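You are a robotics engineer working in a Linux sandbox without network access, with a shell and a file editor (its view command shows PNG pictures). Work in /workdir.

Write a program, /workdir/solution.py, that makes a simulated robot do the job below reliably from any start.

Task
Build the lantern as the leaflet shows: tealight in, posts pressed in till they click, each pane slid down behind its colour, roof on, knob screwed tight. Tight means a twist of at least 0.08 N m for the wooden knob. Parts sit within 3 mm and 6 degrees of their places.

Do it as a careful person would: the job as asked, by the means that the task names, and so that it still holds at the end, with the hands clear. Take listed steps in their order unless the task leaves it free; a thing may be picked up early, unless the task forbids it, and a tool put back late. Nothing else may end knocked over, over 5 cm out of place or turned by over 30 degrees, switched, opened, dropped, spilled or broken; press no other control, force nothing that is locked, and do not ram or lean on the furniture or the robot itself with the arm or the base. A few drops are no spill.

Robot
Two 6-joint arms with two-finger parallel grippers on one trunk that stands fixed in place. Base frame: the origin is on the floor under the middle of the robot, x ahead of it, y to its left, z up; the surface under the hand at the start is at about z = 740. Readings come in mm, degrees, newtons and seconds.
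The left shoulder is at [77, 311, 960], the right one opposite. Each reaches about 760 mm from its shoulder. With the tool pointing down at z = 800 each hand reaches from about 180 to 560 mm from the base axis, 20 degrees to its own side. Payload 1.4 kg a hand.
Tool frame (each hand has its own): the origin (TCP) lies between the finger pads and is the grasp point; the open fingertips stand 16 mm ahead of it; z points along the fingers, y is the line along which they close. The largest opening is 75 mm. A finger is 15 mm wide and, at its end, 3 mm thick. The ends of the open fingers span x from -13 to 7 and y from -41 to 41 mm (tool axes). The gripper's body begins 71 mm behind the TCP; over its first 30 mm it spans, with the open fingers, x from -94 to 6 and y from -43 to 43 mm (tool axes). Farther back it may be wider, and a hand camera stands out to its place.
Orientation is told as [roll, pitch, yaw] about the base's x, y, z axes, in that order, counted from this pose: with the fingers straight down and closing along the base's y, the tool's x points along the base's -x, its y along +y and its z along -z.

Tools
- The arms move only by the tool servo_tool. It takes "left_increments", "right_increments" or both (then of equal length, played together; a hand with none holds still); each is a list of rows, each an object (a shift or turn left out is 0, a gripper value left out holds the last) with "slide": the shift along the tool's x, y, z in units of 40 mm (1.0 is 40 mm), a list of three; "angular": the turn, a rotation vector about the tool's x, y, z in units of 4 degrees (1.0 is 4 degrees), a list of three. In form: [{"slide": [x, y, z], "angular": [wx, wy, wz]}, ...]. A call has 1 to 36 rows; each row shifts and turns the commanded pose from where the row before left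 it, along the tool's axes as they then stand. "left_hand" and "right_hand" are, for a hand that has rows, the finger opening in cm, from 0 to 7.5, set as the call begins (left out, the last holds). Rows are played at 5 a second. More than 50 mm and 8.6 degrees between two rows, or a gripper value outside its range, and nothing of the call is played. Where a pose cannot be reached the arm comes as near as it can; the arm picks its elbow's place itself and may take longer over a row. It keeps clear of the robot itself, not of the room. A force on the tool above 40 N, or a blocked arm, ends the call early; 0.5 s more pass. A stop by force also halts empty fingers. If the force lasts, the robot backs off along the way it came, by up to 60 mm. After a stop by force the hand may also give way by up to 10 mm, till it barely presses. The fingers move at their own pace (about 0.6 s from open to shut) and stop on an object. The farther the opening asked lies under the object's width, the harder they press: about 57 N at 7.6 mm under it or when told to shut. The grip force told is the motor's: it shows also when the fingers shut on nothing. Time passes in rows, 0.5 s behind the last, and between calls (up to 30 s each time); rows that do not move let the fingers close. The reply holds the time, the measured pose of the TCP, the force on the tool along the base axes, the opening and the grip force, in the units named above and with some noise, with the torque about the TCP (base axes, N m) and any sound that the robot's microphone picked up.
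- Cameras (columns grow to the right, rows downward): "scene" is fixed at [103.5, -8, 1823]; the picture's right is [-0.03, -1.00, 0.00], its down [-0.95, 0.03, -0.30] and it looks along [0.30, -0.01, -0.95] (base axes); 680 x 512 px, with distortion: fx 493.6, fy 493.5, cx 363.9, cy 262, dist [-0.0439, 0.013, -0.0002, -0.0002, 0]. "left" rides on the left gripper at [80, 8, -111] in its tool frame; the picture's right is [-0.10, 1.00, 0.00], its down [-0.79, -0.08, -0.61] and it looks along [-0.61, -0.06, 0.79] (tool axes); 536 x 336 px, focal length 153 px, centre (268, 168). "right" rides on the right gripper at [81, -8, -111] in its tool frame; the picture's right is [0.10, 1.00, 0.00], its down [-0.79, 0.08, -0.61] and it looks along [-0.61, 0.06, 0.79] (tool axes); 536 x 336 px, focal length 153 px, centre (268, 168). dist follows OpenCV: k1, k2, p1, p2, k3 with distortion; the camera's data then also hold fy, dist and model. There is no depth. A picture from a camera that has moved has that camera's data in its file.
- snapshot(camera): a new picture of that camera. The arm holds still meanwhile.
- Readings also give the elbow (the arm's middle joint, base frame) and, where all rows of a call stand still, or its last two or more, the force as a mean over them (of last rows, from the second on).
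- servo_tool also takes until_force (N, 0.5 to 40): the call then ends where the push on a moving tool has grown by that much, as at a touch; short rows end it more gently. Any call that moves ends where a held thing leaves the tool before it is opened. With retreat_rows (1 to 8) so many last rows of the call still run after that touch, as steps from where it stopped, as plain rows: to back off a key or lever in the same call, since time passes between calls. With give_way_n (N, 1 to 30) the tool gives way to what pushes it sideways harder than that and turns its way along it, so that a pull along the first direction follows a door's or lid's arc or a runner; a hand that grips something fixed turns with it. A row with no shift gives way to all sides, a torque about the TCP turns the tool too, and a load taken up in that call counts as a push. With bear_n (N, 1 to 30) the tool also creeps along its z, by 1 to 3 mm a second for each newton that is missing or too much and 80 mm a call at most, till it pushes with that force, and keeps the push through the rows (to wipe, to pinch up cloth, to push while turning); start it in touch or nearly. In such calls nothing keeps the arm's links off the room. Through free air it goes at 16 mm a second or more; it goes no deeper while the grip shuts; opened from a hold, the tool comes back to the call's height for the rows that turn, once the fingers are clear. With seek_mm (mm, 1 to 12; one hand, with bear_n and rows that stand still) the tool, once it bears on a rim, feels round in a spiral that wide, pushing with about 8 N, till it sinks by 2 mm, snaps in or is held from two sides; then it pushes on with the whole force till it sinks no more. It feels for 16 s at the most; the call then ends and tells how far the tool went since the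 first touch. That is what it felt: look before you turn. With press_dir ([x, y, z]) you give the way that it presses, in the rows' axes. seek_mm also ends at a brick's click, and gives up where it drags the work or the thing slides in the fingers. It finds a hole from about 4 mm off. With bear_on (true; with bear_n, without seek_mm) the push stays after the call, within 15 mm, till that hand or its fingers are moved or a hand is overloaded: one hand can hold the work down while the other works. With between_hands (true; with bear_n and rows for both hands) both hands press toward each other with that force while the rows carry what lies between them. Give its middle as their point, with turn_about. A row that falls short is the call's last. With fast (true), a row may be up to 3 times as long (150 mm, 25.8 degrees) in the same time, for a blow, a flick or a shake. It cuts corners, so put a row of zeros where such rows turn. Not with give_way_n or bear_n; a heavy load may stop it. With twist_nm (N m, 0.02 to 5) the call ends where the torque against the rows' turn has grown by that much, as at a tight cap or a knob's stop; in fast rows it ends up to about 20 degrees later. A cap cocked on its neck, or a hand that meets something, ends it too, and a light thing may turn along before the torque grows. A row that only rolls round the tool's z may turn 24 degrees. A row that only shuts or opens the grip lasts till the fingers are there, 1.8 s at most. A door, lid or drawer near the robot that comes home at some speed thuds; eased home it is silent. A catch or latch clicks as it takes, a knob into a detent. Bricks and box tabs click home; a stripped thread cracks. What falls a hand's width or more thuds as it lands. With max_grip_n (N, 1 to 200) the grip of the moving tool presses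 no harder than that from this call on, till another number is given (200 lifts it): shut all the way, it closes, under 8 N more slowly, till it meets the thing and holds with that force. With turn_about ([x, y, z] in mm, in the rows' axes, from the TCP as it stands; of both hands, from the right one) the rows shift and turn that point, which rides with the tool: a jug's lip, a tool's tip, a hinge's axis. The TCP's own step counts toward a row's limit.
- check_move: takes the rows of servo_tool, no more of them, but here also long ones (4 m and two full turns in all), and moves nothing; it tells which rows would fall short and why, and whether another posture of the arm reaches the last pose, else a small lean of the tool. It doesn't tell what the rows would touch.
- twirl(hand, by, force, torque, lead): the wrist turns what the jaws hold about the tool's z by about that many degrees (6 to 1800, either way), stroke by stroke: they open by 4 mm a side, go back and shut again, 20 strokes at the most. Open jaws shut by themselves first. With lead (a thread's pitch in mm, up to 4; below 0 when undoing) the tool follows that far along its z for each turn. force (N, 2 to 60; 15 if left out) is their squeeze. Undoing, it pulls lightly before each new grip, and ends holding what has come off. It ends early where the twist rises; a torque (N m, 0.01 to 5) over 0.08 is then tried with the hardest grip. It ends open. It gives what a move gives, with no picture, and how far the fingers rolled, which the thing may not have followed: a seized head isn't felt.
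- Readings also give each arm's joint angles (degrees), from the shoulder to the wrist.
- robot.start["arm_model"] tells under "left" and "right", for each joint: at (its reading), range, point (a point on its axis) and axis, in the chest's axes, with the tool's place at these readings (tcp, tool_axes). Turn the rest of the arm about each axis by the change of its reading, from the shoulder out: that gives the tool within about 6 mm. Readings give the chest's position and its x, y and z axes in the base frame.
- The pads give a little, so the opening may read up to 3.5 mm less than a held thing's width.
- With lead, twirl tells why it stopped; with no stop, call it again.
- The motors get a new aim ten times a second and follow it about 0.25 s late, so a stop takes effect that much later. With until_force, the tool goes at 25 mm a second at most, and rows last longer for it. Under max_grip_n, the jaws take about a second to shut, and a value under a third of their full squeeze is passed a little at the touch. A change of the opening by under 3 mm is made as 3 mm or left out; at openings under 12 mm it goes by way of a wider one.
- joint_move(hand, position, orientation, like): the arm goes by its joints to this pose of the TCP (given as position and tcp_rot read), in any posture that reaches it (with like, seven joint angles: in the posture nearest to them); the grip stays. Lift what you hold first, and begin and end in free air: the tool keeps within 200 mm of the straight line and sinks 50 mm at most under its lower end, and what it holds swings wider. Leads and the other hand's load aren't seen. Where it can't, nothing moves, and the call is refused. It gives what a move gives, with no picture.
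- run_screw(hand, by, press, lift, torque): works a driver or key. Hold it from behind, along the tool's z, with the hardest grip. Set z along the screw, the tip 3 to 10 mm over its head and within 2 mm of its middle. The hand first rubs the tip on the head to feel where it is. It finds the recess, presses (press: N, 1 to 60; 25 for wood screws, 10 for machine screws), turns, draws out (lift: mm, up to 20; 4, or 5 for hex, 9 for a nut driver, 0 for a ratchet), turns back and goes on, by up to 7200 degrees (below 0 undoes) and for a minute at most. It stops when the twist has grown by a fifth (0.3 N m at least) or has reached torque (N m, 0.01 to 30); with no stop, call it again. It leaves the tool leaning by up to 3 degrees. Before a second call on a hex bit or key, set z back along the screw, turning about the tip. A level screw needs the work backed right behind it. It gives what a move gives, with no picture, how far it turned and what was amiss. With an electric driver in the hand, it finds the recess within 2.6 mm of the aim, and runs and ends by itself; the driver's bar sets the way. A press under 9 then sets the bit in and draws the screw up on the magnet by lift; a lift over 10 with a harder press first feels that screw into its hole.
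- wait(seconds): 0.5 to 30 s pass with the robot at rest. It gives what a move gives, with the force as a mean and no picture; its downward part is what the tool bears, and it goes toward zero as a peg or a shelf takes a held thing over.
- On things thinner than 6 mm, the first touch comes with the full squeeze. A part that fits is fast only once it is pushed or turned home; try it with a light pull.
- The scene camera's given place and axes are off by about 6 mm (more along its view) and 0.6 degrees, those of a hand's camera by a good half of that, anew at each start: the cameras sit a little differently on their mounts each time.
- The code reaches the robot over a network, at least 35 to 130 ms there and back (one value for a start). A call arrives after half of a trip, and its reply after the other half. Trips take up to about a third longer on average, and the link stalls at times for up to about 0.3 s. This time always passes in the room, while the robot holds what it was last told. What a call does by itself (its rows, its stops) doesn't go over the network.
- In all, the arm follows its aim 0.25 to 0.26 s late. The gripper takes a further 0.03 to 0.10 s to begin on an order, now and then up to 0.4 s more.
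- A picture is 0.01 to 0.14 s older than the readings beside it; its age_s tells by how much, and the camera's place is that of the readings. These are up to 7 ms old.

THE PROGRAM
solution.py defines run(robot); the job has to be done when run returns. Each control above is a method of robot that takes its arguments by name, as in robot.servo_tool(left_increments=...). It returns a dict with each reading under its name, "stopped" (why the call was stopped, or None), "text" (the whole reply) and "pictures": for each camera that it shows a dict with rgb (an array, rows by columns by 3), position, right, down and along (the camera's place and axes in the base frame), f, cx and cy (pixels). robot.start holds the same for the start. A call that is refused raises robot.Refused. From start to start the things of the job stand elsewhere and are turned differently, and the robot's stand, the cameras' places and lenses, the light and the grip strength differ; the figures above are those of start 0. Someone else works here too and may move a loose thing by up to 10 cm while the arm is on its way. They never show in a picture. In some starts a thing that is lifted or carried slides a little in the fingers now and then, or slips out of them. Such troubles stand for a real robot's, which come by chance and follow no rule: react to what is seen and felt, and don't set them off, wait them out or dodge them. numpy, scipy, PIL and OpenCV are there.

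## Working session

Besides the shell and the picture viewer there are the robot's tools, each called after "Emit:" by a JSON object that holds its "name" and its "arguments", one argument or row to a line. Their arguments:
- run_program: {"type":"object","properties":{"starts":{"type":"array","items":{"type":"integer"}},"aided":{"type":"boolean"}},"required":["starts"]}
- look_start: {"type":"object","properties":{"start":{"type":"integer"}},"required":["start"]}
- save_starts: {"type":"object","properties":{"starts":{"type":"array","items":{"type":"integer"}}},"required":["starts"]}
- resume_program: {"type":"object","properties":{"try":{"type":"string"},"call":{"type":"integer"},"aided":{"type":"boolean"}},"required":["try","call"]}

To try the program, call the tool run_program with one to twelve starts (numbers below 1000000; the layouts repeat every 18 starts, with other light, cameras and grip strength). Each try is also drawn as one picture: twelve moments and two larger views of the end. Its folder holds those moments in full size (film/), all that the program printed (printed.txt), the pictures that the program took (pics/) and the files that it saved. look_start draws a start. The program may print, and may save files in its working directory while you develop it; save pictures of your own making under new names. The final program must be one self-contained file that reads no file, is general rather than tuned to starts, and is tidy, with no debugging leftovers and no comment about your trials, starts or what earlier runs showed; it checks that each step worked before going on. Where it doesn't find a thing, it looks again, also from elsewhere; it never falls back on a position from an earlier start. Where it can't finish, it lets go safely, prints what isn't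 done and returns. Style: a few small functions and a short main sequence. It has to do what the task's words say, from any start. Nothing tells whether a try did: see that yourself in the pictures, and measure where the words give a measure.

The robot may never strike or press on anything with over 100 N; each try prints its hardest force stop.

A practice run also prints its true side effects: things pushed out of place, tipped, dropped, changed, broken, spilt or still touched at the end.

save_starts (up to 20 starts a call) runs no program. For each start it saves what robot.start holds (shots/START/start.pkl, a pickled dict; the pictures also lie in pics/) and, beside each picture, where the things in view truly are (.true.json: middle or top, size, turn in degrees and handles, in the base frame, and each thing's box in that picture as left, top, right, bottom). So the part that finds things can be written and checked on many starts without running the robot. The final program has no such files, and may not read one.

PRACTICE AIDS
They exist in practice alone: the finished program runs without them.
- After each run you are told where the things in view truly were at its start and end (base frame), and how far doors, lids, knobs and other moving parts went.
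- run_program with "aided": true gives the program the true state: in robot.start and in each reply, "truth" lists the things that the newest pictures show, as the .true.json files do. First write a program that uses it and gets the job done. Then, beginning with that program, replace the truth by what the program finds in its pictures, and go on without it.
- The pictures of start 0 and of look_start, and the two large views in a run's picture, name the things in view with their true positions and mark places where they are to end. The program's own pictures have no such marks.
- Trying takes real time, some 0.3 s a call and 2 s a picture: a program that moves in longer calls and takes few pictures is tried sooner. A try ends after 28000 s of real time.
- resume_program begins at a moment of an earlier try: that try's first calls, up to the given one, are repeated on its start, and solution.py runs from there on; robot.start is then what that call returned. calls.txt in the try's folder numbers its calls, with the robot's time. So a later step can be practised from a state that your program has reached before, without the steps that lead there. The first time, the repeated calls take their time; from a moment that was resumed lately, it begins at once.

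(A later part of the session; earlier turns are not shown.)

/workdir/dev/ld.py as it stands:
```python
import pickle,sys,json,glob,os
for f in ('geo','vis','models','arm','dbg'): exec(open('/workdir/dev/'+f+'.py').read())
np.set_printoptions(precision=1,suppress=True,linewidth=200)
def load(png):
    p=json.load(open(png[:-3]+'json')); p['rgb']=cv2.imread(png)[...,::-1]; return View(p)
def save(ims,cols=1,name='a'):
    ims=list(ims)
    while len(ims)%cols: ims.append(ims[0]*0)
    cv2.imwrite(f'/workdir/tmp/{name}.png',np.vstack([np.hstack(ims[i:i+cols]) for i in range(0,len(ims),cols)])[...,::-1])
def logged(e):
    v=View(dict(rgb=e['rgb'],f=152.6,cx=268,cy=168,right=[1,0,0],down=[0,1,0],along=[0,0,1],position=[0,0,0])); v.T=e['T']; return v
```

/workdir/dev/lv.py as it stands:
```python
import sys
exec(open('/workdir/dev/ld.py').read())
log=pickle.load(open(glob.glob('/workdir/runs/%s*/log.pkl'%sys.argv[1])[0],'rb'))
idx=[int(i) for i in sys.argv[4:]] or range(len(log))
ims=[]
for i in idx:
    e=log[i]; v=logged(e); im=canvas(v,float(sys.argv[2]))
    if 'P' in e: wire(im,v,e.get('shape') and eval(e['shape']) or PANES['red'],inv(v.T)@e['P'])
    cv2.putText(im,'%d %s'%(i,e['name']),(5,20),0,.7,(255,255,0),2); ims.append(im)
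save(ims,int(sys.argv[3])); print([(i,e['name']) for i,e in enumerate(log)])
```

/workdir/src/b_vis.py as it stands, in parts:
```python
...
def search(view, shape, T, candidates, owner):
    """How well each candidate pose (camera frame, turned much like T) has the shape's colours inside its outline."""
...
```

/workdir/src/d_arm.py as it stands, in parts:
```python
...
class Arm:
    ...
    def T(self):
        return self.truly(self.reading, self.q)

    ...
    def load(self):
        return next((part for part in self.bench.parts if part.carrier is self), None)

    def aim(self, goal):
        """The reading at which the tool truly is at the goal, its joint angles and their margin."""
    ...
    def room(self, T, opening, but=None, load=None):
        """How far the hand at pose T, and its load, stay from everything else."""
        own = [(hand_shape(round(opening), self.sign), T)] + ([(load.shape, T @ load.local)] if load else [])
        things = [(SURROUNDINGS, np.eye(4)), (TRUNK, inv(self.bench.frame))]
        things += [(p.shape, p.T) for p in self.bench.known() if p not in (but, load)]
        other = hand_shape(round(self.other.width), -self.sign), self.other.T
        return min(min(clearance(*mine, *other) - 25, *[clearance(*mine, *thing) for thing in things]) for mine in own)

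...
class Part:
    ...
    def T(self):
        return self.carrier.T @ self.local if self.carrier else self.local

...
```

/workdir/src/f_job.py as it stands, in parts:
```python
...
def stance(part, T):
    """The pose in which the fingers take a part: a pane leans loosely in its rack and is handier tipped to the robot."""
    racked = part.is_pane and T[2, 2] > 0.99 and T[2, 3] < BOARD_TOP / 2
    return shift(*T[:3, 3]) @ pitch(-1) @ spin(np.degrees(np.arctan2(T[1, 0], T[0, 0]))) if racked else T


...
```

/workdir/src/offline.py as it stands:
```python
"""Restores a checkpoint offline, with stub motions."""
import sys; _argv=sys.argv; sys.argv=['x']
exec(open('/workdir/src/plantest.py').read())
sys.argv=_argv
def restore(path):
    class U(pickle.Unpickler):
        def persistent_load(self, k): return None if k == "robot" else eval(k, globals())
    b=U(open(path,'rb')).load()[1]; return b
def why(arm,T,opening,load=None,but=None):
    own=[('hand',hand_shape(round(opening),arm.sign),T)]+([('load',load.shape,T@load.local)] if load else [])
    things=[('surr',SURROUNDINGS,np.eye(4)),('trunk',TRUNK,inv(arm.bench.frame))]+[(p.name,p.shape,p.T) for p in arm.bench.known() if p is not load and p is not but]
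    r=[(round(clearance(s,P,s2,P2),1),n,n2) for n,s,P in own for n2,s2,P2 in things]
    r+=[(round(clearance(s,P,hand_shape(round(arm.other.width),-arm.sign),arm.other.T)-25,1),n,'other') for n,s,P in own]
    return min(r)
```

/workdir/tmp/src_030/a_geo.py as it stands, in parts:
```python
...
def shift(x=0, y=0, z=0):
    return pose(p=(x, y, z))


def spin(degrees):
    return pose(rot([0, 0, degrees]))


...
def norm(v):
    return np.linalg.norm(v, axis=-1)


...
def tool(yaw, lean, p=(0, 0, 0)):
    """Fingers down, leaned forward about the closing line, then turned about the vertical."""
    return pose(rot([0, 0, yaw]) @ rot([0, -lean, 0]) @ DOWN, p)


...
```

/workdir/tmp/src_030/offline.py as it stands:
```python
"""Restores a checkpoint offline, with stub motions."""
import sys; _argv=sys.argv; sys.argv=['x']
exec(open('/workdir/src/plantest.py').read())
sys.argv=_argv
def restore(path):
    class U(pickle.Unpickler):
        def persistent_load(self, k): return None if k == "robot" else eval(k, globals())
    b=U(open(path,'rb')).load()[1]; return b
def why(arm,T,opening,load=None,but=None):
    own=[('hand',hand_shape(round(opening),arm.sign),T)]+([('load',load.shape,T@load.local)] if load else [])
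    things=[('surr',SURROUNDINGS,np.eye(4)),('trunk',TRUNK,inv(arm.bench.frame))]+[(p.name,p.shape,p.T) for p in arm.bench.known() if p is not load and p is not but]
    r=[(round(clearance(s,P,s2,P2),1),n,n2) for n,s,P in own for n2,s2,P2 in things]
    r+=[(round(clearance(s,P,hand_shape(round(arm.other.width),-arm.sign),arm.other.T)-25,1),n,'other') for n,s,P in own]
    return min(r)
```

```bash
cd /workdir; cat > tmp/why.py <<'EOF'
exec(open('/workdir/src/offline.py').read())
for s in (29,32,33,34,37,20,26,24):
    d='/workdir/runs/034_start%d/'%s
    n=[l for l in open(d+'printed.txt') if '===== yellow' in l][0].split()[0][1:]
    b=restore(d+'cp_%s.pkl'%n); arm=b.right; p=[p for p in b.parts if 'yellow' in p.name][0]
    print(s, b.frame[:3,3].round(), [q.name for q in b.parts if q.carrier is b.base and q.is_pane])
    for lean,y,z in ((35,0,72),(43,6,72),(50,12,72),(55,12,76),(57,16,78),(60,18,80),(60,10,82),(63,14,80),(63,20,82),(68,20,84)):
        g=tool(90,lean,(0,y,z)); r=[]
        for turn in (0,180):
            G=b.base.T@p.home@spin(turn)@g
            S=stance(p,p.T)@spin(turn)@g
            r.append('place %3d,%3d room %4.1f  take %3d,%3d room %4.1f'%(arm.aim(shift(z=120)@G)[2],arm.aim(G)[2],arm.room(G,30,p),arm.aim(shift(z=50)@S)[2],arm.aim(S)[2],arm.room(S,30,p)))
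        print('   ',(lean,y,z),' | '.join(r))
EOF
python tmp/why.py; grep -n "yellow pane 5" -A70 runs/034_start24/printed.txt | cut -c1-200 | head -90
```

```text
29 [514.  -6. 769.] ['green pane', 'red pane', 'blue pane']
    (35, 0, 72) place -191, 12 room  9.0  take  40, 42 room 30.6 | place -327,-289 room  9.0  take -18,-18 room -3.8
    (43, 6, 72) place -169, 27 room  8.2  take  41, 41 room 30.4 | place -345,-310 room  8.2  take -40,-40 room -6.1
    (50, 12, 72) place -89, 36 room  5.5  take  40, 40 room 31.8 | place -359,-327 room  5.5  take -61,-50 room -7.8
    (55, 12, 76) place  17, 41 room  4.5  take  35, 35 room 35.0 | place -375,-345 room  4.5  take -106,-63 room -7.4
    (57, 16, 78) place  20, 39 room  6.0  take  33, 33 room 33.5 | place -377,-347 room  6.0  take -122,-71 room -11.1
    (60, 18, 80) place  26, 37 room  5.1  take  30, 30 room 29.2 | place -385,-355 room  5.1  take -164,-91 room -11.2
    (60, 10, 82) place  27, 36 room  4.3  take  30, 30 room 31.0 | place -393,-364 room  4.3  take -176,-110 room -6.7
    (63, 14, 80) place  33, 34 room  1.7  take  27, 27 room 23.3 | place -397,-370 room  1.7  take -173,-140 room -10.7
    (63, 20, 82) place  31, 34 room  4.2  take  27, 27 room 24.2 | place -392,-364 room  4.2  take -179,-122 room -11.0
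    (68, 20, 84) place  30, 30 room  1.6  take  22, 22 room 13.1 | place -407,-381 room  1.6  take -177,-160 room -8.3
32 [483.  10. 769.] ['green pane', 'red pane', 'blue pane']
    (35, 0, 72) place -131, 13 room  9.0  take  39, 41 room 30.6 | place -308,-265 room  9.0  take -15,-15 room -3.8
    (43, 6, 72) place -126, 28 room  8.2  take  40, 40 room 30.4 | place -329,-290 room  8.2  take -34,-37 room -5.9
    (50, 12, 72) place  -8, 36 room  5.5  take  39, 39 room 31.8 | place -346,-310 room  5.5  take -69,-71 room -7.6
    (55, 12, 76) place  17, 40 room  4.5  take  35, 35 room 35.0 | place -365,-330 room  4.5  take -101,-79 room -7.1
    (57, 16, 78) place  20, 39 room  6.0  take  33, 33 room 33.5 | place -368,-334 room  6.0  take -111,-84 room -11.1
    (60, 18, 80) place  26, 36 room  5.1  take  30, 30 room 29.2 | place -376,-343 room  5.1  take -139,-97 room -11.3
    (60, 10, 82) place  27, 36 room  4.3  take  29, 29 room 31.0 | place -385,-352 room  4.3  take -172,-108 room -6.7
    (63, 14, 80) place  32, 33 room  1.7  take  26, 26 room 23.3 | place -390,-359 room  1.7  take -204,-125 room -10.5
    (63, 20, 82) place  31, 34 room  4.2  take  27, 27 room 24.2 | place -385,-353 room  4.2  take -184,-116 room -11.3
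    (68, 20, 84) place  29, 30 room  1.6  take  21, 21 room 13.1 | place -401,-371 room  1.6  take -214,-185 room -8.5
33 [497.   2. 769.] ['green pane', 'red pane', 'blue pane']
    (35, 0, 72) place -173, 28 room  9.0  take  43, 43 room 30.6 | place -306,-264 room  9.0  take -20,-20 room -3.7
    (43, 6, 72) place -154, 38 room  8.2  take  41, 41 room 30.4 | place -323,-285 room  8.2  take -40,-41 room -5.7
    (50, 12, 72) place -98, 44 room  5.5  take  38, 38 room 31.8 | place -337,-302 room  5.5  take -51,-62 room -7.7
    (55, 12, 76) place  30, 39 room  4.5  take  33, 33 room 35.0 | place -352,-319 room  4.5  take -63,-69 room -6.9
    (57, 16, 78) place  32, 37 room  6.0  take  31, 31 room 33.5 | place -355,-322 room  6.0  take -73,-71 room -10.9
    (60, 18, 80) place  35, 35 room  5.1  take  28, 28 room 29.2 | place -362,-330 room  5.1  take -95,-78 room -11.1
    (60, 10, 82) place  34, 35 room  4.3  take  28, 28 room 31.0 | place -370,-339 room  4.3  take -117,-68 room -6.8
    (63, 14, 80) place  32, 32 room  1.7  take  25, 25 room 23.3 | place -374,-345 room  1.7  take -141,-82 room -10.3
    (63, 20, 82) place  32, 33 room  4.2  take  25, 25 room 24.2 | place -369,-339 room  4.2  take -125,-75 room -11.2
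    (68, 20, 84) place  28, 29 room  1.6  take  20, 20 room 13.1 | place -383,-356 room  1.6  take -181,-126 room -8.7
34 [499.   3. 769.] ['green pane', 'red pane', 'blue pane']
    (35, 0, 72) place -163, 16 room  9.0  take  40, 45 room 30.6 | place -317,-277 room  9.0  take -29,-29 room -3.9
    (43, 6, 72) place -141, 29 room  8.2  take  43, 44 room 30.4 | place -336,-299 room  8.2  take -44,-50 room -6.2
    (50, 12, 72) place   1, 37 room  5.5  take  36, 36 room 31.8 | place -351,-317 room  5.5  take -70,-60 room -8.0
    (55, 12, 76) place  19, 37 room  4.5  take  31, 31 room 35.0 | place -368,-336 room  4.5  take -93,-63 room -7.6
    (57, 16, 78) place  22, 36 room  6.0  take  29, 29 room 33.5 | place -370,-338 room  6.0  take -106,-69 room -11.2
    (60, 18, 80) place  27, 33 room  5.1  take  26, 26 room 29.2 | place -378,-347 room  5.1  take -139,-85 room -11.4
    (60, 10, 82) place  28, 33 room  4.3  take  26, 26 room 31.0 | place -387,-356 room  4.3  take -174,-98 room -6.5
    (63, 14, 80) place  30, 30 room  1.7  take  23, 23 room 23.3 | place -391,-362 room  1.7  take -189,-119 room -10.9
    (63, 20, 82) place  31, 31 room  4.2  take  23, 23 room 24.2 | place -386,-356 room  4.2  take -182,-107 room -10.8
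    (68, 20, 84) place  27, 27 room  1.6  take  18, 18 room 13.1 | place -401,-374 room  1.6  take -188,-172 room -8.1
37 [495.   7. 769.] ['green pane', 'red pane', 'blue pane']
    (35, 0, 72) place -182, 15 room  9.0  take  40, 43 room 30.6 | place -306,-265 room  9.0  take -21,-21 room -3.8
    (43, 6, 72) place -157, 28 room  8.2  take  42, 42 room 30.4 | place -322,-284 room  8.2  take -36,-43 room -5.9
    (50, 12, 72) place -133, 37 room  5.5  take  41, 41 room 31.8 | place -335,-301 room  5.5  take -63,-54 room -7.7
    (55, 12, 76) place -71, 41 room  4.5  take  35, 35 room 35.0 | place -350,-318 room  4.5  take -105,-68 room -7.2
    (57, 16, 78) place  21, 39 room  6.0  take  34, 34 room 33.5 | place -352,-320 room  6.0  take -65,-75 room -11.2
    (60, 18, 80) place  27, 37 room  5.1  take  30, 30 room 29.2 | place -359,-328 room  5.1  take -87,-93 room -11.3
    (60, 10, 82) place  27, 36 room  4.3  take  30, 30 room 31.0 | place -368,-337 room  4.3  take -107,-109 room -6.7
    (63, 14, 80) place  33, 34 room  1.7  take  27, 27 room 23.3 | place -371,-342 room  1.7  take -129,-73 room -10.6
    (63, 20, 82) place  32, 35 room  4.2  take  27, 27 room 24.2 | place -366,-336 room  4.2  take -114,-66 room -11.2
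    (68, 20, 84) place  30, 30 room  1.6  take  22, 22 room 13.1 | place -380,-353 room  1.6  take -172,-113 room -8.4
20 [484.  14. 769.] ['green pane', 'red pane', 'blue pane']
    (35, 0, 72) place -148, 27 room  9.0  take  43, 43 room 30.6 | place -312,-269 room  9.0  take -22,-22 room -3.6
    (43, 6, 72) place -82, 37 room  8.2  take  41, 41 room 30.4 | place -331,-293 room  8.2  take -43,-43 room -5.7
    (50, 12, 72) place  19, 44 room  5.5  take  38, 38 room 31.8 | place -347,-312 room  5.5  take -61,-62 room -7.6
    (55, 12, 76) place  28, 39 room  4.5  take  33, 33 room 35.0 | place -365,-331 room  4.5  take -95,-71 room -6.8
    (57, 16, 78) place  31, 37 room  6.0  take  31, 31 room 33.5 | place -368,-334 room  6.0  take -106,-76 room -10.9
    (60, 18, 80) place  35, 35 room  5.1  take  28, 28 room 29.2 | place -376,-344 room  5.1  take -136,-90 room -11.0
    (60, 10, 82) place  34, 34 room  4.3  take  28, 28 room 31.0 | place -384,-353 room  4.3  take -170,-101 room -6.8
    (63, 14, 80) place  32, 32 room  1.7  take  25, 25 room 23.3 | place -389,-359 room  1.7  take -196,-119 room -10.2
    (63, 20, 82) place  32, 33 room  4.2  take  25, 25 room 24.2 | place -384,-353 room  4.2  take -182,-109 room -11.1
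    (68, 20, 84) place  28, 28 room  1.6  take  20, 20 room 13.1 | place -399,-371 room  1.6  take -201,-178 room -8.8
26 [492.  12. 769.] ['green pane', 'red pane', 'blue pane']
    (35, 0, 72) place -154, 21 room  9.0  take  42, 48 room 30.6 | place -323,-282 room  9.0  take -42,-42 room -4.0
    (43, 6, 72) place -61, 32 room  8.2  take  45, 45 room 30.4 | place -344,-307 room  8.2  take -56,-64 room -6.0
    (50, 12, 72) place  11, 40 room  5.5  take  38, 38 room 31.8 | place -360,-327 room  5.5  take -83,-72 room -7.5
    (55, 12, 76) place  22, 38 room  4.5  take  32, 32 room 35.0 | place -378,-346 room  4.5  take -128,-89 room -6.7
    (57, 16, 78) place  25, 37 room  6.0  take  30, 30 room 33.5 | place -381,-349 room  6.0  take -145,-96 room -10.7
    (60, 18, 80) place  30, 34 room  5.1  take  27, 27 room 29.2 | place -390,-358 room  5.1  take -196,-116 room -11.4
    (60, 10, 82) place  31, 34 room  4.3  take  27, 27 room 31.0 | place -398,-367 room  4.3  take -205,-136 room -6.8
    (63, 14, 80) place  31, 31 room  1.7  take  24, 24 room 23.3 | place -403,-374 room  1.7  take -204,-170 room -10.1
    (63, 20, 82) place  31, 32 room  4.2  take  24, 24 room 24.2 | place -398,-367 room  4.2  take -209,-149 room -11.5
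    (68, 20, 84) place  27, 27 room  1.6  take  19, 19 room 13.1 | place -414,-386 room  1.6  take -209,-192 room -8.9
24 [446.  21. 769.] ['green pane', 'red pane', 'blue pane']
    (35, 0, 72) place -103, 34 room  9.0  take  42, 42 room 30.6 | place -274,-222 room  9.0  take -23,-23 room -3.8
    (43, 6, 72) place  10, 43 room  8.2  take  41, 41 room 30.4 | place -297,-250 room  8.2  take -44,-44 room -5.9
    (50, 12, 72) place  27, 42 room  5.5  take  37, 37 room 31.8 | place -315,-273 room  5.5  take -62,-73 room -7.7
    (55, 12, 76) place  35, 38 room  4.5  take  32, 32 room 35.0 | place -335,-295 room  4.5  take -78,-81 room -7.2
    (57, 16, 78) place  36, 36 room  6.0  take  30, 30 room 33.5 | place -338,-299 room  6.0  take -84,-82 room -11.1
    (60, 18, 80) place  34, 34 room  5.1  take  27, 27 room 29.2 | place -348,-309 room  5.1  take -98,-88 room -11.2
    (60, 10, 82) place  33, 33 room  4.3  take  26, 26 room 31.0 | place -356,-319 room  4.3  take -109,-91 room -6.7
    (63, 14, 80) place  31, 31 room  1.7  take  23, 23 room 23.3 | place -362,-326 room  1.7  take -123,-100 room -10.6
    (63, 20, 82) place  31, 32 room  4.2  take  23, 23 room 24.2 | place -357,-319 room  4.2  take -116,-97 room -11.2
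    (68, 20, 84) place  27, 27 room  1.6  take  18, 18 room 13.1 | place -374,-340 room  1.6  take -163,-121 room -8.4
354:[329 352s] ===== yellow pane 5
355-[329 352s]   plan yellow pane 2.4 yaw 90 lean 43 -> yaw 90 lean 43 cpu 32
356-[330 354s]     swing l [-217.2   82.5  200.5] yaw -79 lean 56 lag [-2.1  2.   0.8]
357-[330 354s]     swing lack 1.10 2 [ -6.7 -60.4 111.3]
358-[330 354s]     swing lack 0.22 3 [ -2.4 -48.7 125.5]
359-[331 356s]     swing r [ -7.  -59.2 189.5] yaw 7 lean 32 lag [-0.4  1.2 -1.9]
360-[332 360s]     swing r [ -47.7 -159.6  100.1] yaw 90 lean 43 lag [-1.4 -0.7 -2.1]
361-[333 360s]     look r 92 0.70 jump [ 0.5  0.5  0.3 -0.1 -0.   0. ] base [0.2 0.1 0.1]
362-[335 361s]     look r 93 0.67 jump [-0.3 -0.3 -0.5  0.1 -0.  -0.1] base [0.3 0.2 0.1]
363-[337 362s]     look r 94 0.67 jump [-0.2 -0.4 -0.2 -0.   0.1  0.1] base [0.3 0.3 0.1]
364-[340 365s]     settled [-0.3 -0.1 -0.1] [ 0.1 -0.1 -0. ] lag [-1.2 -1.2 -0.5]
365-[341 367s]     fingers r 0 -> 2.2 58.3
366-[343 368s]     look r 95 0.68 jump [ 0.2  0.3  0.3 -0.  -0.  -0. ] base [0.3 0.3 0.1]
367-[343 368s]     swing lack 1.25 2 [ 40.2 -51.4 166.5]
368-[343 368s]     swing lack 0.69 3 [ 28.7 -87.4 173.9]
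369-[343 368s]     swing lack 1.07 3 [ 33.  -73.4 160.4]
370-[343 368s]     swing lack 0.58 3 [-11.9 -85.7 172.4]
371-[344 372s]     swing r [ -9.7 -52.3 266. ] yaw 90 lean 43 lag [ 0.1 -1.1 -0.6]
372-[345 373s]     swing r [ 46.9   8.2 198.4] yaw 90 lean 44 lag [2.3 1.2 6.2]
373-[346 373s]     look r 96 0.19 jump [0. 0. 0. 0. 0. 0.] base [0.3 0.3 0.1]
374-[347 373s]     look l 97 0.84 jump [-0.4  0.1  0.   0.   0.  -0. ] base [0.3 0.3 0.1]
375-[347 373s]      watch yellow pane [96, 97] 0.25 (0.25 0.32) moved [-1.1 -0.1 -0.2  0.2 -0.3 -0.3] | est [ 49.5   3.4 173.7] true [ 34.  -9. 147.] tilt 3
376-[349 375s]     look r 98 0.67 jump [ 3.9  2.4  0.2 -0.1  0.3  0.2] base [ 0.4  0.4 -0.1]
377-[350 375s]     look l 99 0.79 jump [-0.1  0.1 -0.1  0.   0.  -0. ] base [ 0.5  0.4 -0. ]
378-[350 375s]      watch yellow pane [98, 99] 0.63 (0.63 0.70) moved [ 1.9 -0.1 -1.8 -0.1 -0.6 -0.5] | est [ 41.4  -5.5 150.7] true [ 41.  -5. 151.] tilt 0
379-[353 378s]     settled [ 0.2 -0.3  0.6] [ 0.1 -0.   0.1] lag [ 0.2 -0.   1.3]
380-[354 379s]       sink [ -2.1  -1.2 102.3] [-0.2  0.5 -0.2] lag [-1.2 -0.9  0.1] limit 5.0 F [-9.1 -4.1 -2.7]
381-[355 380s]       sink [-2.4 -1.3 99.7] [-0.2  0.6 -0.3] lag [-2.4 -1.6  1. ] limit 5.0 F [8.1 2.9 6.1]
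382-[356 382s]       sink [-0.3 -0.2 91.8] [-0.1  0.4 -0.2] lag [-2.  -1.4 -3.4] limit 5.0 F [9.4 4.1 1.3]
383-[357 383s]       sink [-1.3 -0.6 67. ] [-0.3  0.3  0.1] lag [-3.6 -1.9 -4. ] limit 5.0 F [10.4  3.   1.3]
384-[358 385s]       sink [-1.4 -1.3 41.8] [-0.5  0.6 -0.1] lag [-4.5 -2.7 -4.8] limit 5.0 F [11.3  3.9  0.2]
385-[359 386s]       sink [-1.3 -1.2 21.1] [-0.4  0.3 -0. ] lag [-5.9 -3.3 -0.8] limit 5.0 F [ 0.2 -1.4  3.1]
386-[360 388s]       sink [ 0.2 -1.5  0.8] [ 0.1 -0.1 -0.2] lag [-5.6 -5.  -4.1] limit 5.0 F [7.6 3.1 0. ]
387-[361 389s]       sink [-0.8 -0.4 -0.6] [-0.   0.   0.1] lag [-6.4 -4.6 -2. ] limit 5.0 F [-9.4 -6.1  0.9]
388-[362 390s]       sink [-0.7  0.4 -1.2] [0.4 0.  0.2] lag [-6.  -4.7  1. ] limit 5.0 F [ 6.1 -0.6  7. ]
389-[363 391s]       sink [-1.1  0.7 -2.6] [0.5 0.1 0.1] lag [-6.8 -4.6  3.1] limit 5.0 F [-7.2 -6.5  7. ]
390-[364 392s]       sink [-1.6  0.8 -3.5] [0.3 0.3 0.2] lag [-7.7 -4.2  5.6] limit 5.0 F [-9.5 -9.9  8.1]
391-[366 395s]     fingers r 30 -> 30.2 0.0
392-[368 397s]     look r 100 0.76 jump [ 0.1 -0.4 -0.3  0.1  0.   0. ] base [ 0.3  0.5 -0.1]
393-[369 397s]     look l 101 0.81 jump [-0.1  0.1 -0.  -0.   0.  -0. ] base [ 0.4  0.4 -0. ]
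394-[369 397s]      at_home yellow pane [100, 101] 0.58 () moved [ 0.  -0.   0.1  0.2  0.3 -0.7] | est [44.5  0.4 49.1] true [45.  1. 49.] tilt 0
395-[370 400s]     swing r [ -71.2 -190.4  199.2] yaw 65 lean 55 lag [-0.8 -0.5 -1.2]
396-[370 400s] ===== roof 9
397-[371 405s]     swing l [-38.2 340.5 117.8] yaw -0 lean 10 lag [0.2 0.1 1.6]
398-[372 405s]     look l 102 0.78 jump [-0.5 -1.1  1.   0.2  0.2  0.1] base [ 0.2  0.  -0.1]
399-[372 405s]    spot roof 102 True [-36.  220.5 -19.   -0.3  -0.    8.1] [75.5 75.4 66.3 55.  27.5 12.3]
400-[373 407s]     swing l [-47.7 219.4  85.4] yaw -0 lean 10 lag [-0.7  1.   1.8]
401-[374 407s]     look l 103 0.77 jump [-0.1 -0.1 -0.4  0.1  0.1 -0. ] base [ 0.1 -0.1 -0. ]
402-[374 407s]    spot roof 103 True [-36.5 220.5 -18.4   0.1  -0.5   8.1] [78.1 77.3 70.3 76.2 57.1 34.7 13.2]
403-[374 407s]   plan roof 1.0 yaw 8 lean 51 -> yaw -0 lean 50 cpu 38
404-[374 407s]     swing lack 0.18 2 [-31.3 217.7  55.1]
405-[375 410s]     swing l [-32.7 218.   94.5] yaw 4 lean 35 lag [-1.3 -0.  -0.3]
406-[376 412s]     swing l [-42.2 220.9  60.8] yaw 8 lean 50 lag [-1.3  0.8 -0.6]
407-[377 412s]     look l 104 0.66 jump [-0.1  1.2 -0.1 -0.2  0.3 -0.2] base [-0.1 -0.2  0.1]
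408-[377 412s]      confirm roof [104] 0.59 (0.59 0.60) moved [-0.6 -0.5  0.3 -0.1  0.2  0.1] | est [-37.3 219.9  10.3] true [-36. 220.   8.] tilt 0
409-[379 413s]     look l 105 0.62 jump [-0.3 -0.1 -0.4  0.  -0.1 -0.1] base [-0.1 -0.4  0. ]
410-[379 413s]      confirm roof [105] 0.57 (0.57 0.58) moved [ 0.5 -0.2 -0.5 -0.2  0.3 -0.3] | est [-36.9 219.7   9.8] true [-36. 220.   8.] tilt 0
411-[381 415s]     look l 106 0.60 jump [ 1.2  0.3 -1.2  0.2 -0.1  0.2] base [-0.2 -0.6  0.1]
412-[381 415s]      confirm roof [106] 0.65 (0.65 0.65) moved [-0.4  1.2 -0.4  0.3 -0.2 -0.2] | est [-37.3 221.    9.5] true [-36. 220.   8.] tilt 0
413-[384 417s]     settled [ 0.8 -0.4  0.2] [ 0.1 -0.  -0. ] lag [-0.5  0.6  0.5]
414-[385 419s]     fingers l 0 -> 28.8 57.9
415-[387 421s]     look l 107 0.55 jump [ 0.4 -0.1  0.4 -0.1  0.1  0. ] base [-0.3 -0.6  0. ]
416-[387 421s]      watch roof [107] 0.64 (0.64 0.62) moved [-0.1 -0.   0.1  0.  -0.1 -0.3] | est [-42.9 221.1  42. ] true [-42. 221.  40.] tilt 1
417-[387 421s]     swing lack 1.44 2 [  4.9  79.9 127.3]
418-[387 421s]     swing lack 0.94 3 [  3.3 113.3 138. ]
419-[387 421s]     swing lack 0.45 3 [  5.8 123.1 153.7]
420-[387 421s]     swing lack 0.86 3 [-38.  102.5 146.1]
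421-[387 421s]     swing lack 0.17 3 [-26.  125.  159.7]
422-[388 424s]     swing l [  0.3 130.5 173.3] yaw 2 lean 49 lag [-4.7  0.5 -3.7]
423-[389 425s]     swing l [ -8.6  -1.2 171.2] yaw -1 lean 49 lag [-4.9 -0.6 -2.7]
424-[390 425s]     look l 108 0.93 jump [-0.   0.1 -0.4 -0.  -0.   0. ] base [-0.3 -0.6  0. ]
```

```bash
cd /workdir; python src/lv.py 034_start24 1.5 2 96 97 98 99; python - <<'EOF'
import pickle,numpy as np
np.set_printoptions(precision=1,suppress=True,linewidth=200)
C=pickle.load(open('/workdir/runs/034_start24/calls.pkl','rb'))
for c in C:
    if 343<=c['n']<=356: print(c['n'],c['by'],c['q'],c['reading'][:3,3],c['command'][:3,3],c['T'][:3,3],c['force'])
L=pickle.load(open('/workdir/runs/034_start24/log.pkl','rb'))
for i in (95,96,97,98,99):
    print(i,L[i]['reading'][:3,3],L[i]['q'],[ (t['centre']) for t in L[i]['truth'] if 'yellow' in t['name']])
EOF
sed -n 340,352p runs/034_start24/calls.txt | cut -c1-200
```

```text
344 swing [ 23.4  33.6  51.3  68.3  50.  -60.4] [ 476.4  -35.4 1049.8] [ 476.3  -34.3 1050.4] [ -9.7 -52.3 266. ] [-7.9, -2.9, -5.0]
345 swing [ 27.   53.5  33.3  62.3  50.8 -56. ] [531.9  26.3 983.9] [529.6  25.1 977.7] [ 46.9   8.2 198.4] [-8.3, -4.1, 0.9]
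348 line [ 27.   52.8  38.9  59.5  50.9 -56. ] [528.   24.5 962. ] [529.6  25.1 964.4] [ 42.8   6.1 177.3] [4.7, 1.5, 0.7]
351 settle [ 27.3  54.1  35.5  60.5  51.2 -55.2] [531.1  28.5 967.5] [531.4  29.  967.9] [ 43.5   7.3 179.5] [-5.6, -3.3, -3.0]
352 settle [ 27.5  54.9  33.8  61.   51.4 -54.7] [532.3  30.9 968.7] [532.2  30.5 967.4] [ 44.7   9.6 180.5] [-10.0, -5.3, -2.9]
353 settle [ 27.5  55.5  32.9  61.7  51.6 -54.4] [532.4  30.4 967.2] [532.2  30.4 965.9] [ 44.7   9.  179.1] [-8.8, -4.2, -3.5]
354 sink [ 27.5  55.1  34.6  61.   51.6 -54.4] [530.8  29.8 962.5] [532.   30.7 962.4] [ 43.    8.4 174.7] [-9.1, -4.1, -2.7]
355 sink [ 27.5  54.9  35.5  60.4  51.6 -54.4] [530.6  29.7 959.9] [533.   31.3 958.9] [ 42.9   8.3 172.2] [8.1, 2.9, 6.1]
356 sink [ 27.5  54.4  38.4  57.7  51.6 -54.3] [532.2  30.7 952. ] [534.2  32.1 955.4] [ 44.7   9.3 164.3] [9.4, 4.1, 1.3]
95 [ 440.6 -145.3  879.1] [ 10.3  22.4 106.5  34.9  46.2 -76.3] [[440.0, -156.0, 844.0]]
96 [533.6  26.8 981.9] [ 27.   53.5  33.3  62.3  50.8 -56. ] [[519.0, 2.0, 915.0]]
97 [268.9  99.4 965.7] [ 23.5 -19.5 135.5  28.4  43.9 -37.6] [[519.0, 1.0, 916.0]]
98 [528.9  24.6 961.7] [ 27.   52.8  38.9  59.5  50.9 -56. ] [[526.0, 5.0, 920.0]]
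99 [268.9  99.4 965.7] [ 23.5 -19.5 135.5  28.4  43.9 -37.6] [[526.0, 5.0, 920.0]]
340 364.8 s servo_tool
341 366.6 s servo_tool
342 368.5 s servo_tool
343 368.6 s snapshot
344 372.0 s servo_tool
345 373.3 s servo_tool
346 373.4 s snapshot
347 373.6 s snapshot
348 375.2 s servo_tool
349 375.3 s snapshot
350 375.4 s snapshot
351 376.6 s servo_tool
352 377.4 s servo_tool
```

View /workdir/tmp/a.png

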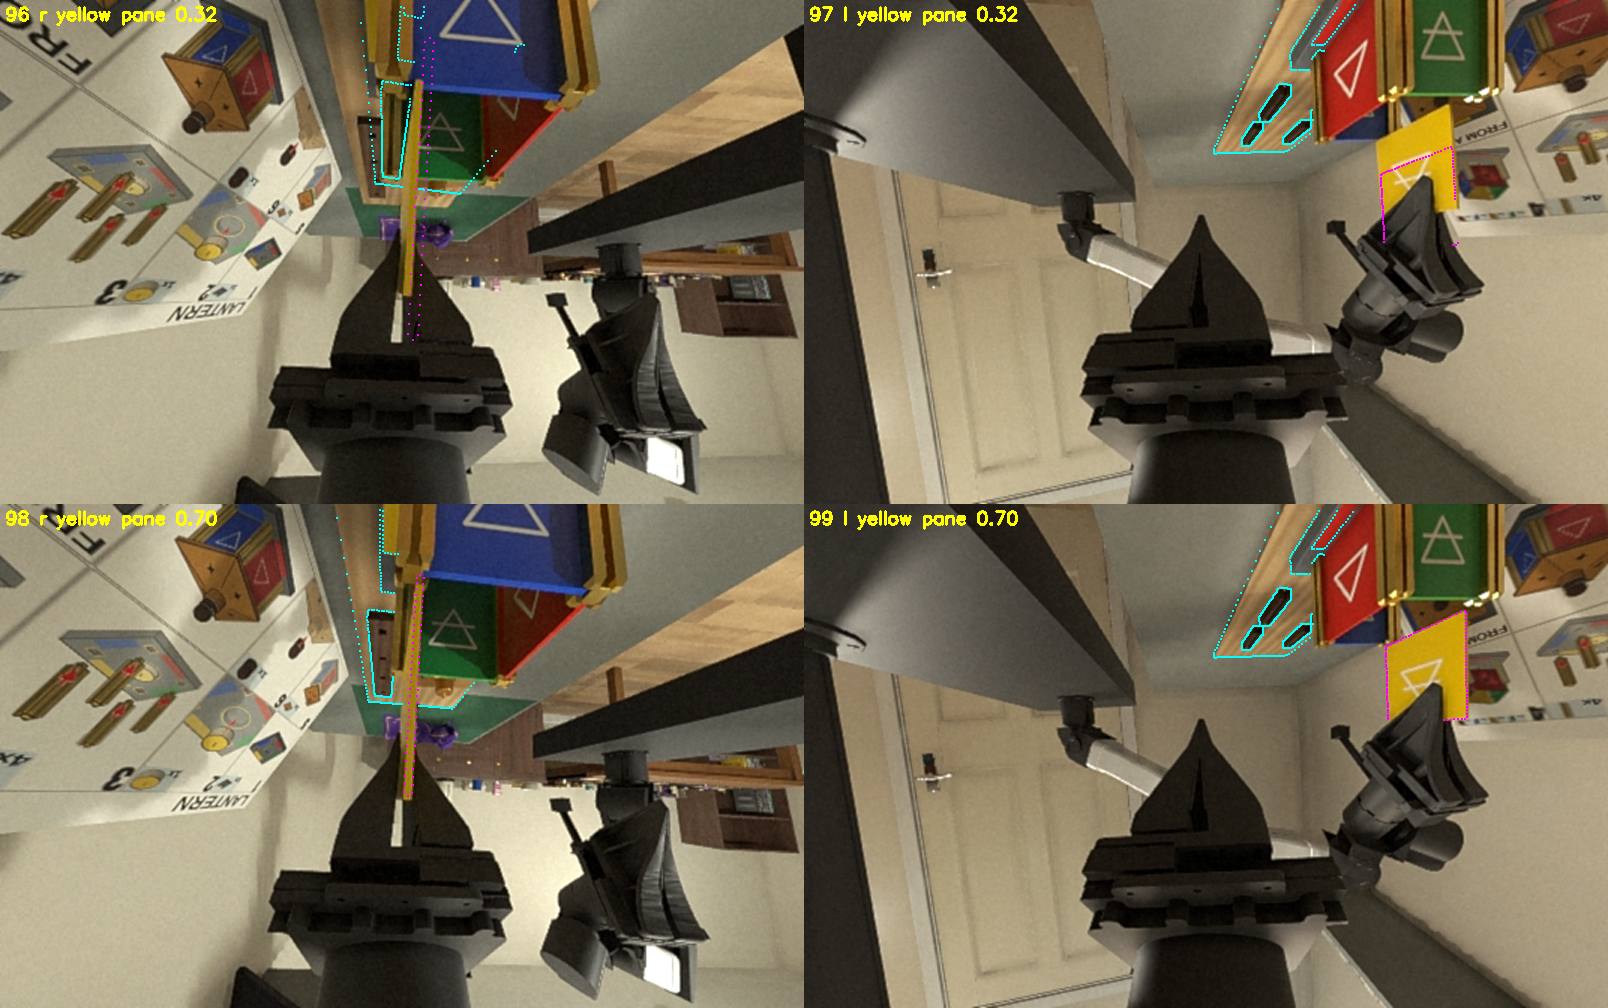

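```bash
cd /workdir; cat > tmp/jumps.py <<'EOF'
import pickle,glob,re,sys,numpy as np
np.set_printoptions(precision=1,suppress=True,linewidth=200)
for d in sorted(sum([glob.glob('/workdir/runs/%s*'%r) for r in sys.argv[1:]],[])):
    try: L=pickle.load(open(d+'/log.pkl','rb')); C=pickle.load(open(d+'/calls.pkl','rb'))
    except Exception as e: continue
    for l in open(d+'/printed.txt'):
        m=re.search(r'look (.) (\d+) (\d\.\d\d) jump \[(.*?)\]',l)
        if m and int(m[2])>14:
            j=np.array(m[4].split(),float); e=L[int(m[2])]
            prev=[c for c in C if c['n']<e['n'] and c['side']==e['side']][-1]
            if np.linalg.norm(j[:3])>5 or float(m[3])<.4 or e['q'][2]<42:
                print(d.split('/')[-1],m[1],m[2],m[3],j,'q',e['q'],prev['by'],'moved since',(e['reading']-prev['reading'])[:3,3])
EOF
python tmp/jumps.py 034 033 032 | head -70; python - <<'EOF'
import pickle,numpy as np
s=pickle.load(open('/workdir/shots/0/start.pkl','rb'))
print(s['arm_model']['right'])
EOF
```

```text
032_start25 r 96 0.83 [ 0.6  0.2 -0.   0.   0.1  0. ] q [ 19.9  53.   39.3  67.3  43.5 -56.8] swing moved since [0.3 0.6 0.1]
032_start25 l 120 0.00 [0. 0. 0. 0. 0. 0.] q [ 56.9  37.2  99.6 -39.7 162.    5.2] swing moved since [-1.6 -0.5 -0.8]
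032_start25 l 122 0.00 [0. 0. 0. 0. 0. 0.] q [ 57.2  40.5 101.  -44.3 162.3   5.3] line moved since [-0.3  0.2 -1.1]
032_start25 l 124 0.00 [0. 0. 0. 0. 0. 0.] q [ 23.2  39.3 109.5 -56.3  29.6  -5.7] fingers moved since [ 0.2 -0.1 -1. ]
032_start27 l 129 0.25 [0. 0. 0. 0. 0. 0.] q [ 32.3  30.1  84.3  31.3  50.1 -43.7] line moved since [ 0.  -0.1  0.2]
034_start20 r 76 0.82 [ 0.1 -0.8  0.4  0.1 -0.   0. ] q [ 44.8  50.5  37.7  62.2 113.   37.9] swing moved since [-0.2  0.2  0.3]
034_start20 r 96 0.89 [ 2.1 -0.2 -0.2  0.2  0.2  0.2] q [ 25.8  51.6  41.9  56.2  45.9 -53.8] swing moved since [-0.6  0.9 -0.5]
034_start20 l 115 0.86 [-0.6  0.2  0.4  0.1 -0.1 -0.2] q [-1.9 67.2 40.9 61.6 90.4 -2.4] swing moved since [-0.2 -0.1 -0.4]
034_start24 r 96 0.19 [0. 0. 0. 0. 0. 0.] q [ 27.   53.5  33.3  62.3  50.8 -56. ] swing moved since [ 1.7  0.5 -2. ]
034_start24 r 98 0.67 [ 3.9  2.4  0.2 -0.1  0.3  0.2] q [ 27.   52.8  38.9  59.5  50.9 -56. ] line moved since [ 0.9  0.1 -0.3]
034_start24 l 120 0.00 [0. 0. 0. 0. 0. 0.] q [ 48.8  32.5 111.  -43.4 149.8   6.1] swing moved since [-0.8 -0.1 -0.1]
034_start24 l 122 0.00 [0. 0. 0. 0. 0. 0.] q [ 48.9  36.4 111.7 -47.9 150.2   6.3] line moved since [-0.6  0.  -0.3]
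034_start24 l 124 0.00 [0. 0. 0. 0. 0. 0.] q [ 14.5  40.7 107.5 -47.8  16.2  -4.7] fingers moved since [-0.   0.5 -0.1]
034_start26 r 90 0.85 [ 1.4 -0.2 -0.3 -0.   0.  -0.3] q [ 43.   55.9  28.4  69.3 111.4  42.9] swing moved since [0.7 0.1 0.3]
034_start26 r 92 0.85 [ 0.  -0.6  1.   0.1 -0.1  0.1] q [ 43.1  53.1  37.6  63.7 111.9  43.6] line moved since [ 0.   0.2 -0.8]
034_start26 r 100 0.94 [ 1.  -0.4 -0.2  0.1  0.1  0. ] q [ 24.5  57.7  30.4  65.3  44.8 -48.4] swing moved since [ 1.6  0.3 -0.4]
034_start26 r 102 0.91 [ 0.8 -0.1  0.2  0.   0.1  0. ] q [ 24.7  57.1  35.4  61.4  44.8 -48.4] line moved since [ 1.2  0.3 -0.3]
034_start30 r 86 0.85 [ 0.3  2.   0.4 -0.1 -0.1 -0.3] q [ 44.3  58.   24.7  70.  114.3  40.1] swing moved since [-0.2  0.3  0.4]
034_start30 r 88 0.84 [ 0.8 -0.2  0.6  0.1  0.  -0.1] q [ 44.4  53.1  37.9  62.2 114.9  40.6] line moved since [0.  0.3 0.3]
034_start30 r 96 0.92 [ 0.5 -0.4  0.1  0.2  0.1  0.1] q [ 25.7  59.4  27.1  66.4  47.4 -51.6] swing moved since [1.3 0.6 0.2]
034_start30 r 98 0.93 [0.4 0.1 0.  0.  0.1 0. ] q [ 25.9  57.6  34.2  61.2  47.4 -51.4] line moved since [1.  0.2 0. ]
034_start31 r 76 0.84 [ 0.9 -0.5 -0.1 -0.   0.  -0.2] q [ 44.3  50.6  38.6  61.6 112.1  39. ] swing moved since [-0.1 -0.1 -0.7]
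034_start31 r 96 0.93 [ 2.  -0.  -0.2  0.2  0.2  0.1] q [ 25.5  52.2  40.1  57.3  45.5 -52.9] swing moved since [ 0.7 -0.3 -0.4]
034_start31 l 108 0.12 [0. 0. 0. 0. 0. 0.] q [ 23.3  41.   65.2  51.5  44.7 -57.2] swing moved since [-0.2 -0.5  0.2]
034_start31 l 112 0.20 [0. 0. 0. 0. 0. 0.] q [ 22.6  40.4  67.4  48.8  42.3 -57.7] line moved since [-0.2 -0.1  0.3]
034_start33 r 76 0.84 [ 1.3 -0.2  0.3  0.1 -0.  -0.2] q [ 44.9  51.   36.9  62.9 112.8  38. ] swing moved since [ 0.1  0.1 -0.5]
034_start35 r 76 0.84 [ 0.1 -1.6  0.2  0.1 -0.2  0. ] q [ 43.7  53.7  31.7  65.9 111.9  38.7] swing moved since [-0.1  0.3  0.3]
034_start35 r 78 0.85 [ 0.6 -0.1  0.7  0.   0.1 -0.1] q [ 44.   51.6  39.7  61.1 112.   38.9] line moved since [-0.2  0.1  0.5]
034_start35 r 96 0.89 [ 2.  -0.2 -0.4  0.2  0.2  0.1] q [ 25.2  54.5  36.2  60.7  44.8 -53.5] swing moved since [-1.4 -0.1  0.8]
034_start35 r 98 0.94 [ 0.7  0.2  0.1 -0.   0.1  0. ] q [ 25.4  53.5  41.5  56.4  45.  -52.8] line moved since [-1.3 -0.3  0.3]
034_start40 r 96 0.91 [ 1.5 -0.1 -0.1  0.1  0.1  0. ] q [ 24.8  52.8  39.5  59.3  44.4 -49.5] swing moved since [-0.7 -0.8  0.3]
034_start40 l 119 0.83 [ 5.5  2.7  0.4  0.  -0.4 -0.3] q [-10.8  58.7  58.7  47.8  98.1 -74.2] swing moved since [-0.8 -0.1 -0.1]
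034_start40 l 123 0.00 [0. 0. 0. 0. 0. 0.] q [ 54.5  30.4 112.4 -45.5 160.8   4.4] swing moved since [-0.1 -0.7 -0.3]
034_start40 l 125 0.00 [0. 0. 0. 0. 0. 0.] q [ 54.7  34.2 113.1 -50.3 161.    4.4] line moved since [-0.3 -0.6 -0.3]
034_start40 l 127 0.00 [0. 0. 0. 0. 0. 0.] q [ 54.6  34.9 113.4 -52.9 161.4   4.7] line moved since [-0.  -0.6 -0.3]
034_start40 l 129 0.00 [0. 0. 0. 0. 0. 0.] q [ 54.6  34.5 113.4 -51.6 161.4   4.7] line moved since [-0.4 -0.1 -0.2]
034_start40 l 131 0.00 [0. 0. 0. 0. 0. 0.] q [ 54.6  34.6 113.7 -53.4 161.3   3.8] line moved since [-0.3 -0.6 -0.3]
034_start40 l 133 0.00 [0. 0. 0. 0. 0. 0.] q [ 54.7  34.7 112.5 -50.2 161.3   4.8] line moved since [-0.4 -0.3 -0.1]
034_start40 l 135 0.00 [0. 0. 0. 0. 0. 0.] q [ 54.7  34.8 112.7 -51.7 161.6   4.6] line moved since [-0.1 -0.5 -0.1]
034_start40 l 137 0.00 [0. 0. 0. 0. 0. 0.] q [ 54.2  34.3 113.2 -50.5 160.8   4.8] line moved since [-0.2 -0.4 -0.4]
034_start40 l 139 0.00 [0. 0. 0. 0. 0. 0.] q [ 17.7  37.4 112.6 -55.6  24.3  -6.8] fingers moved since [-0.4  0.6 -0.5]
{'at': [-32.33, 5.63, 0.0, 89.32, 84.83, 90.45, -31.99], 'range': [[-148.0, 173.0], [-88.0, 118.0], [0.0, 0.0], [2.0, 175.0], [-88.0, 88.0], [2.0, 178.0], [-118.0, 118.0]], 'point': [[60.0, -300.0, -40.9], [76.9, -310.7, 0.0], [76.9, -310.7, 0.0], [98.8, -324.5, 262.7], [309.4, -457.8, 301.4], [343.0, -479.1, 227.5], [309.6, -458.3, 192.1]], 'axis': [[0.0, 0.0, 1.0], [0.5348, 0.845, 0.0], [0.0, 0.0, 0.0], [0.5348, 0.845, 0.0], [0.5348, 0.845, 0.0], [-0.8449, 0.5348, -0.0039], [-0.0009, -0.0087, -1.0]], 'slides': [False, False, False, False, False, False, False], 'tcp': [265.5, -459.2, 61.1], 'tool_axes': [[-1.0, 0.006, 0.0009], [0.006, 0.9999, -0.0087], [-0.0009, -0.0087, -1.0]]}
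```

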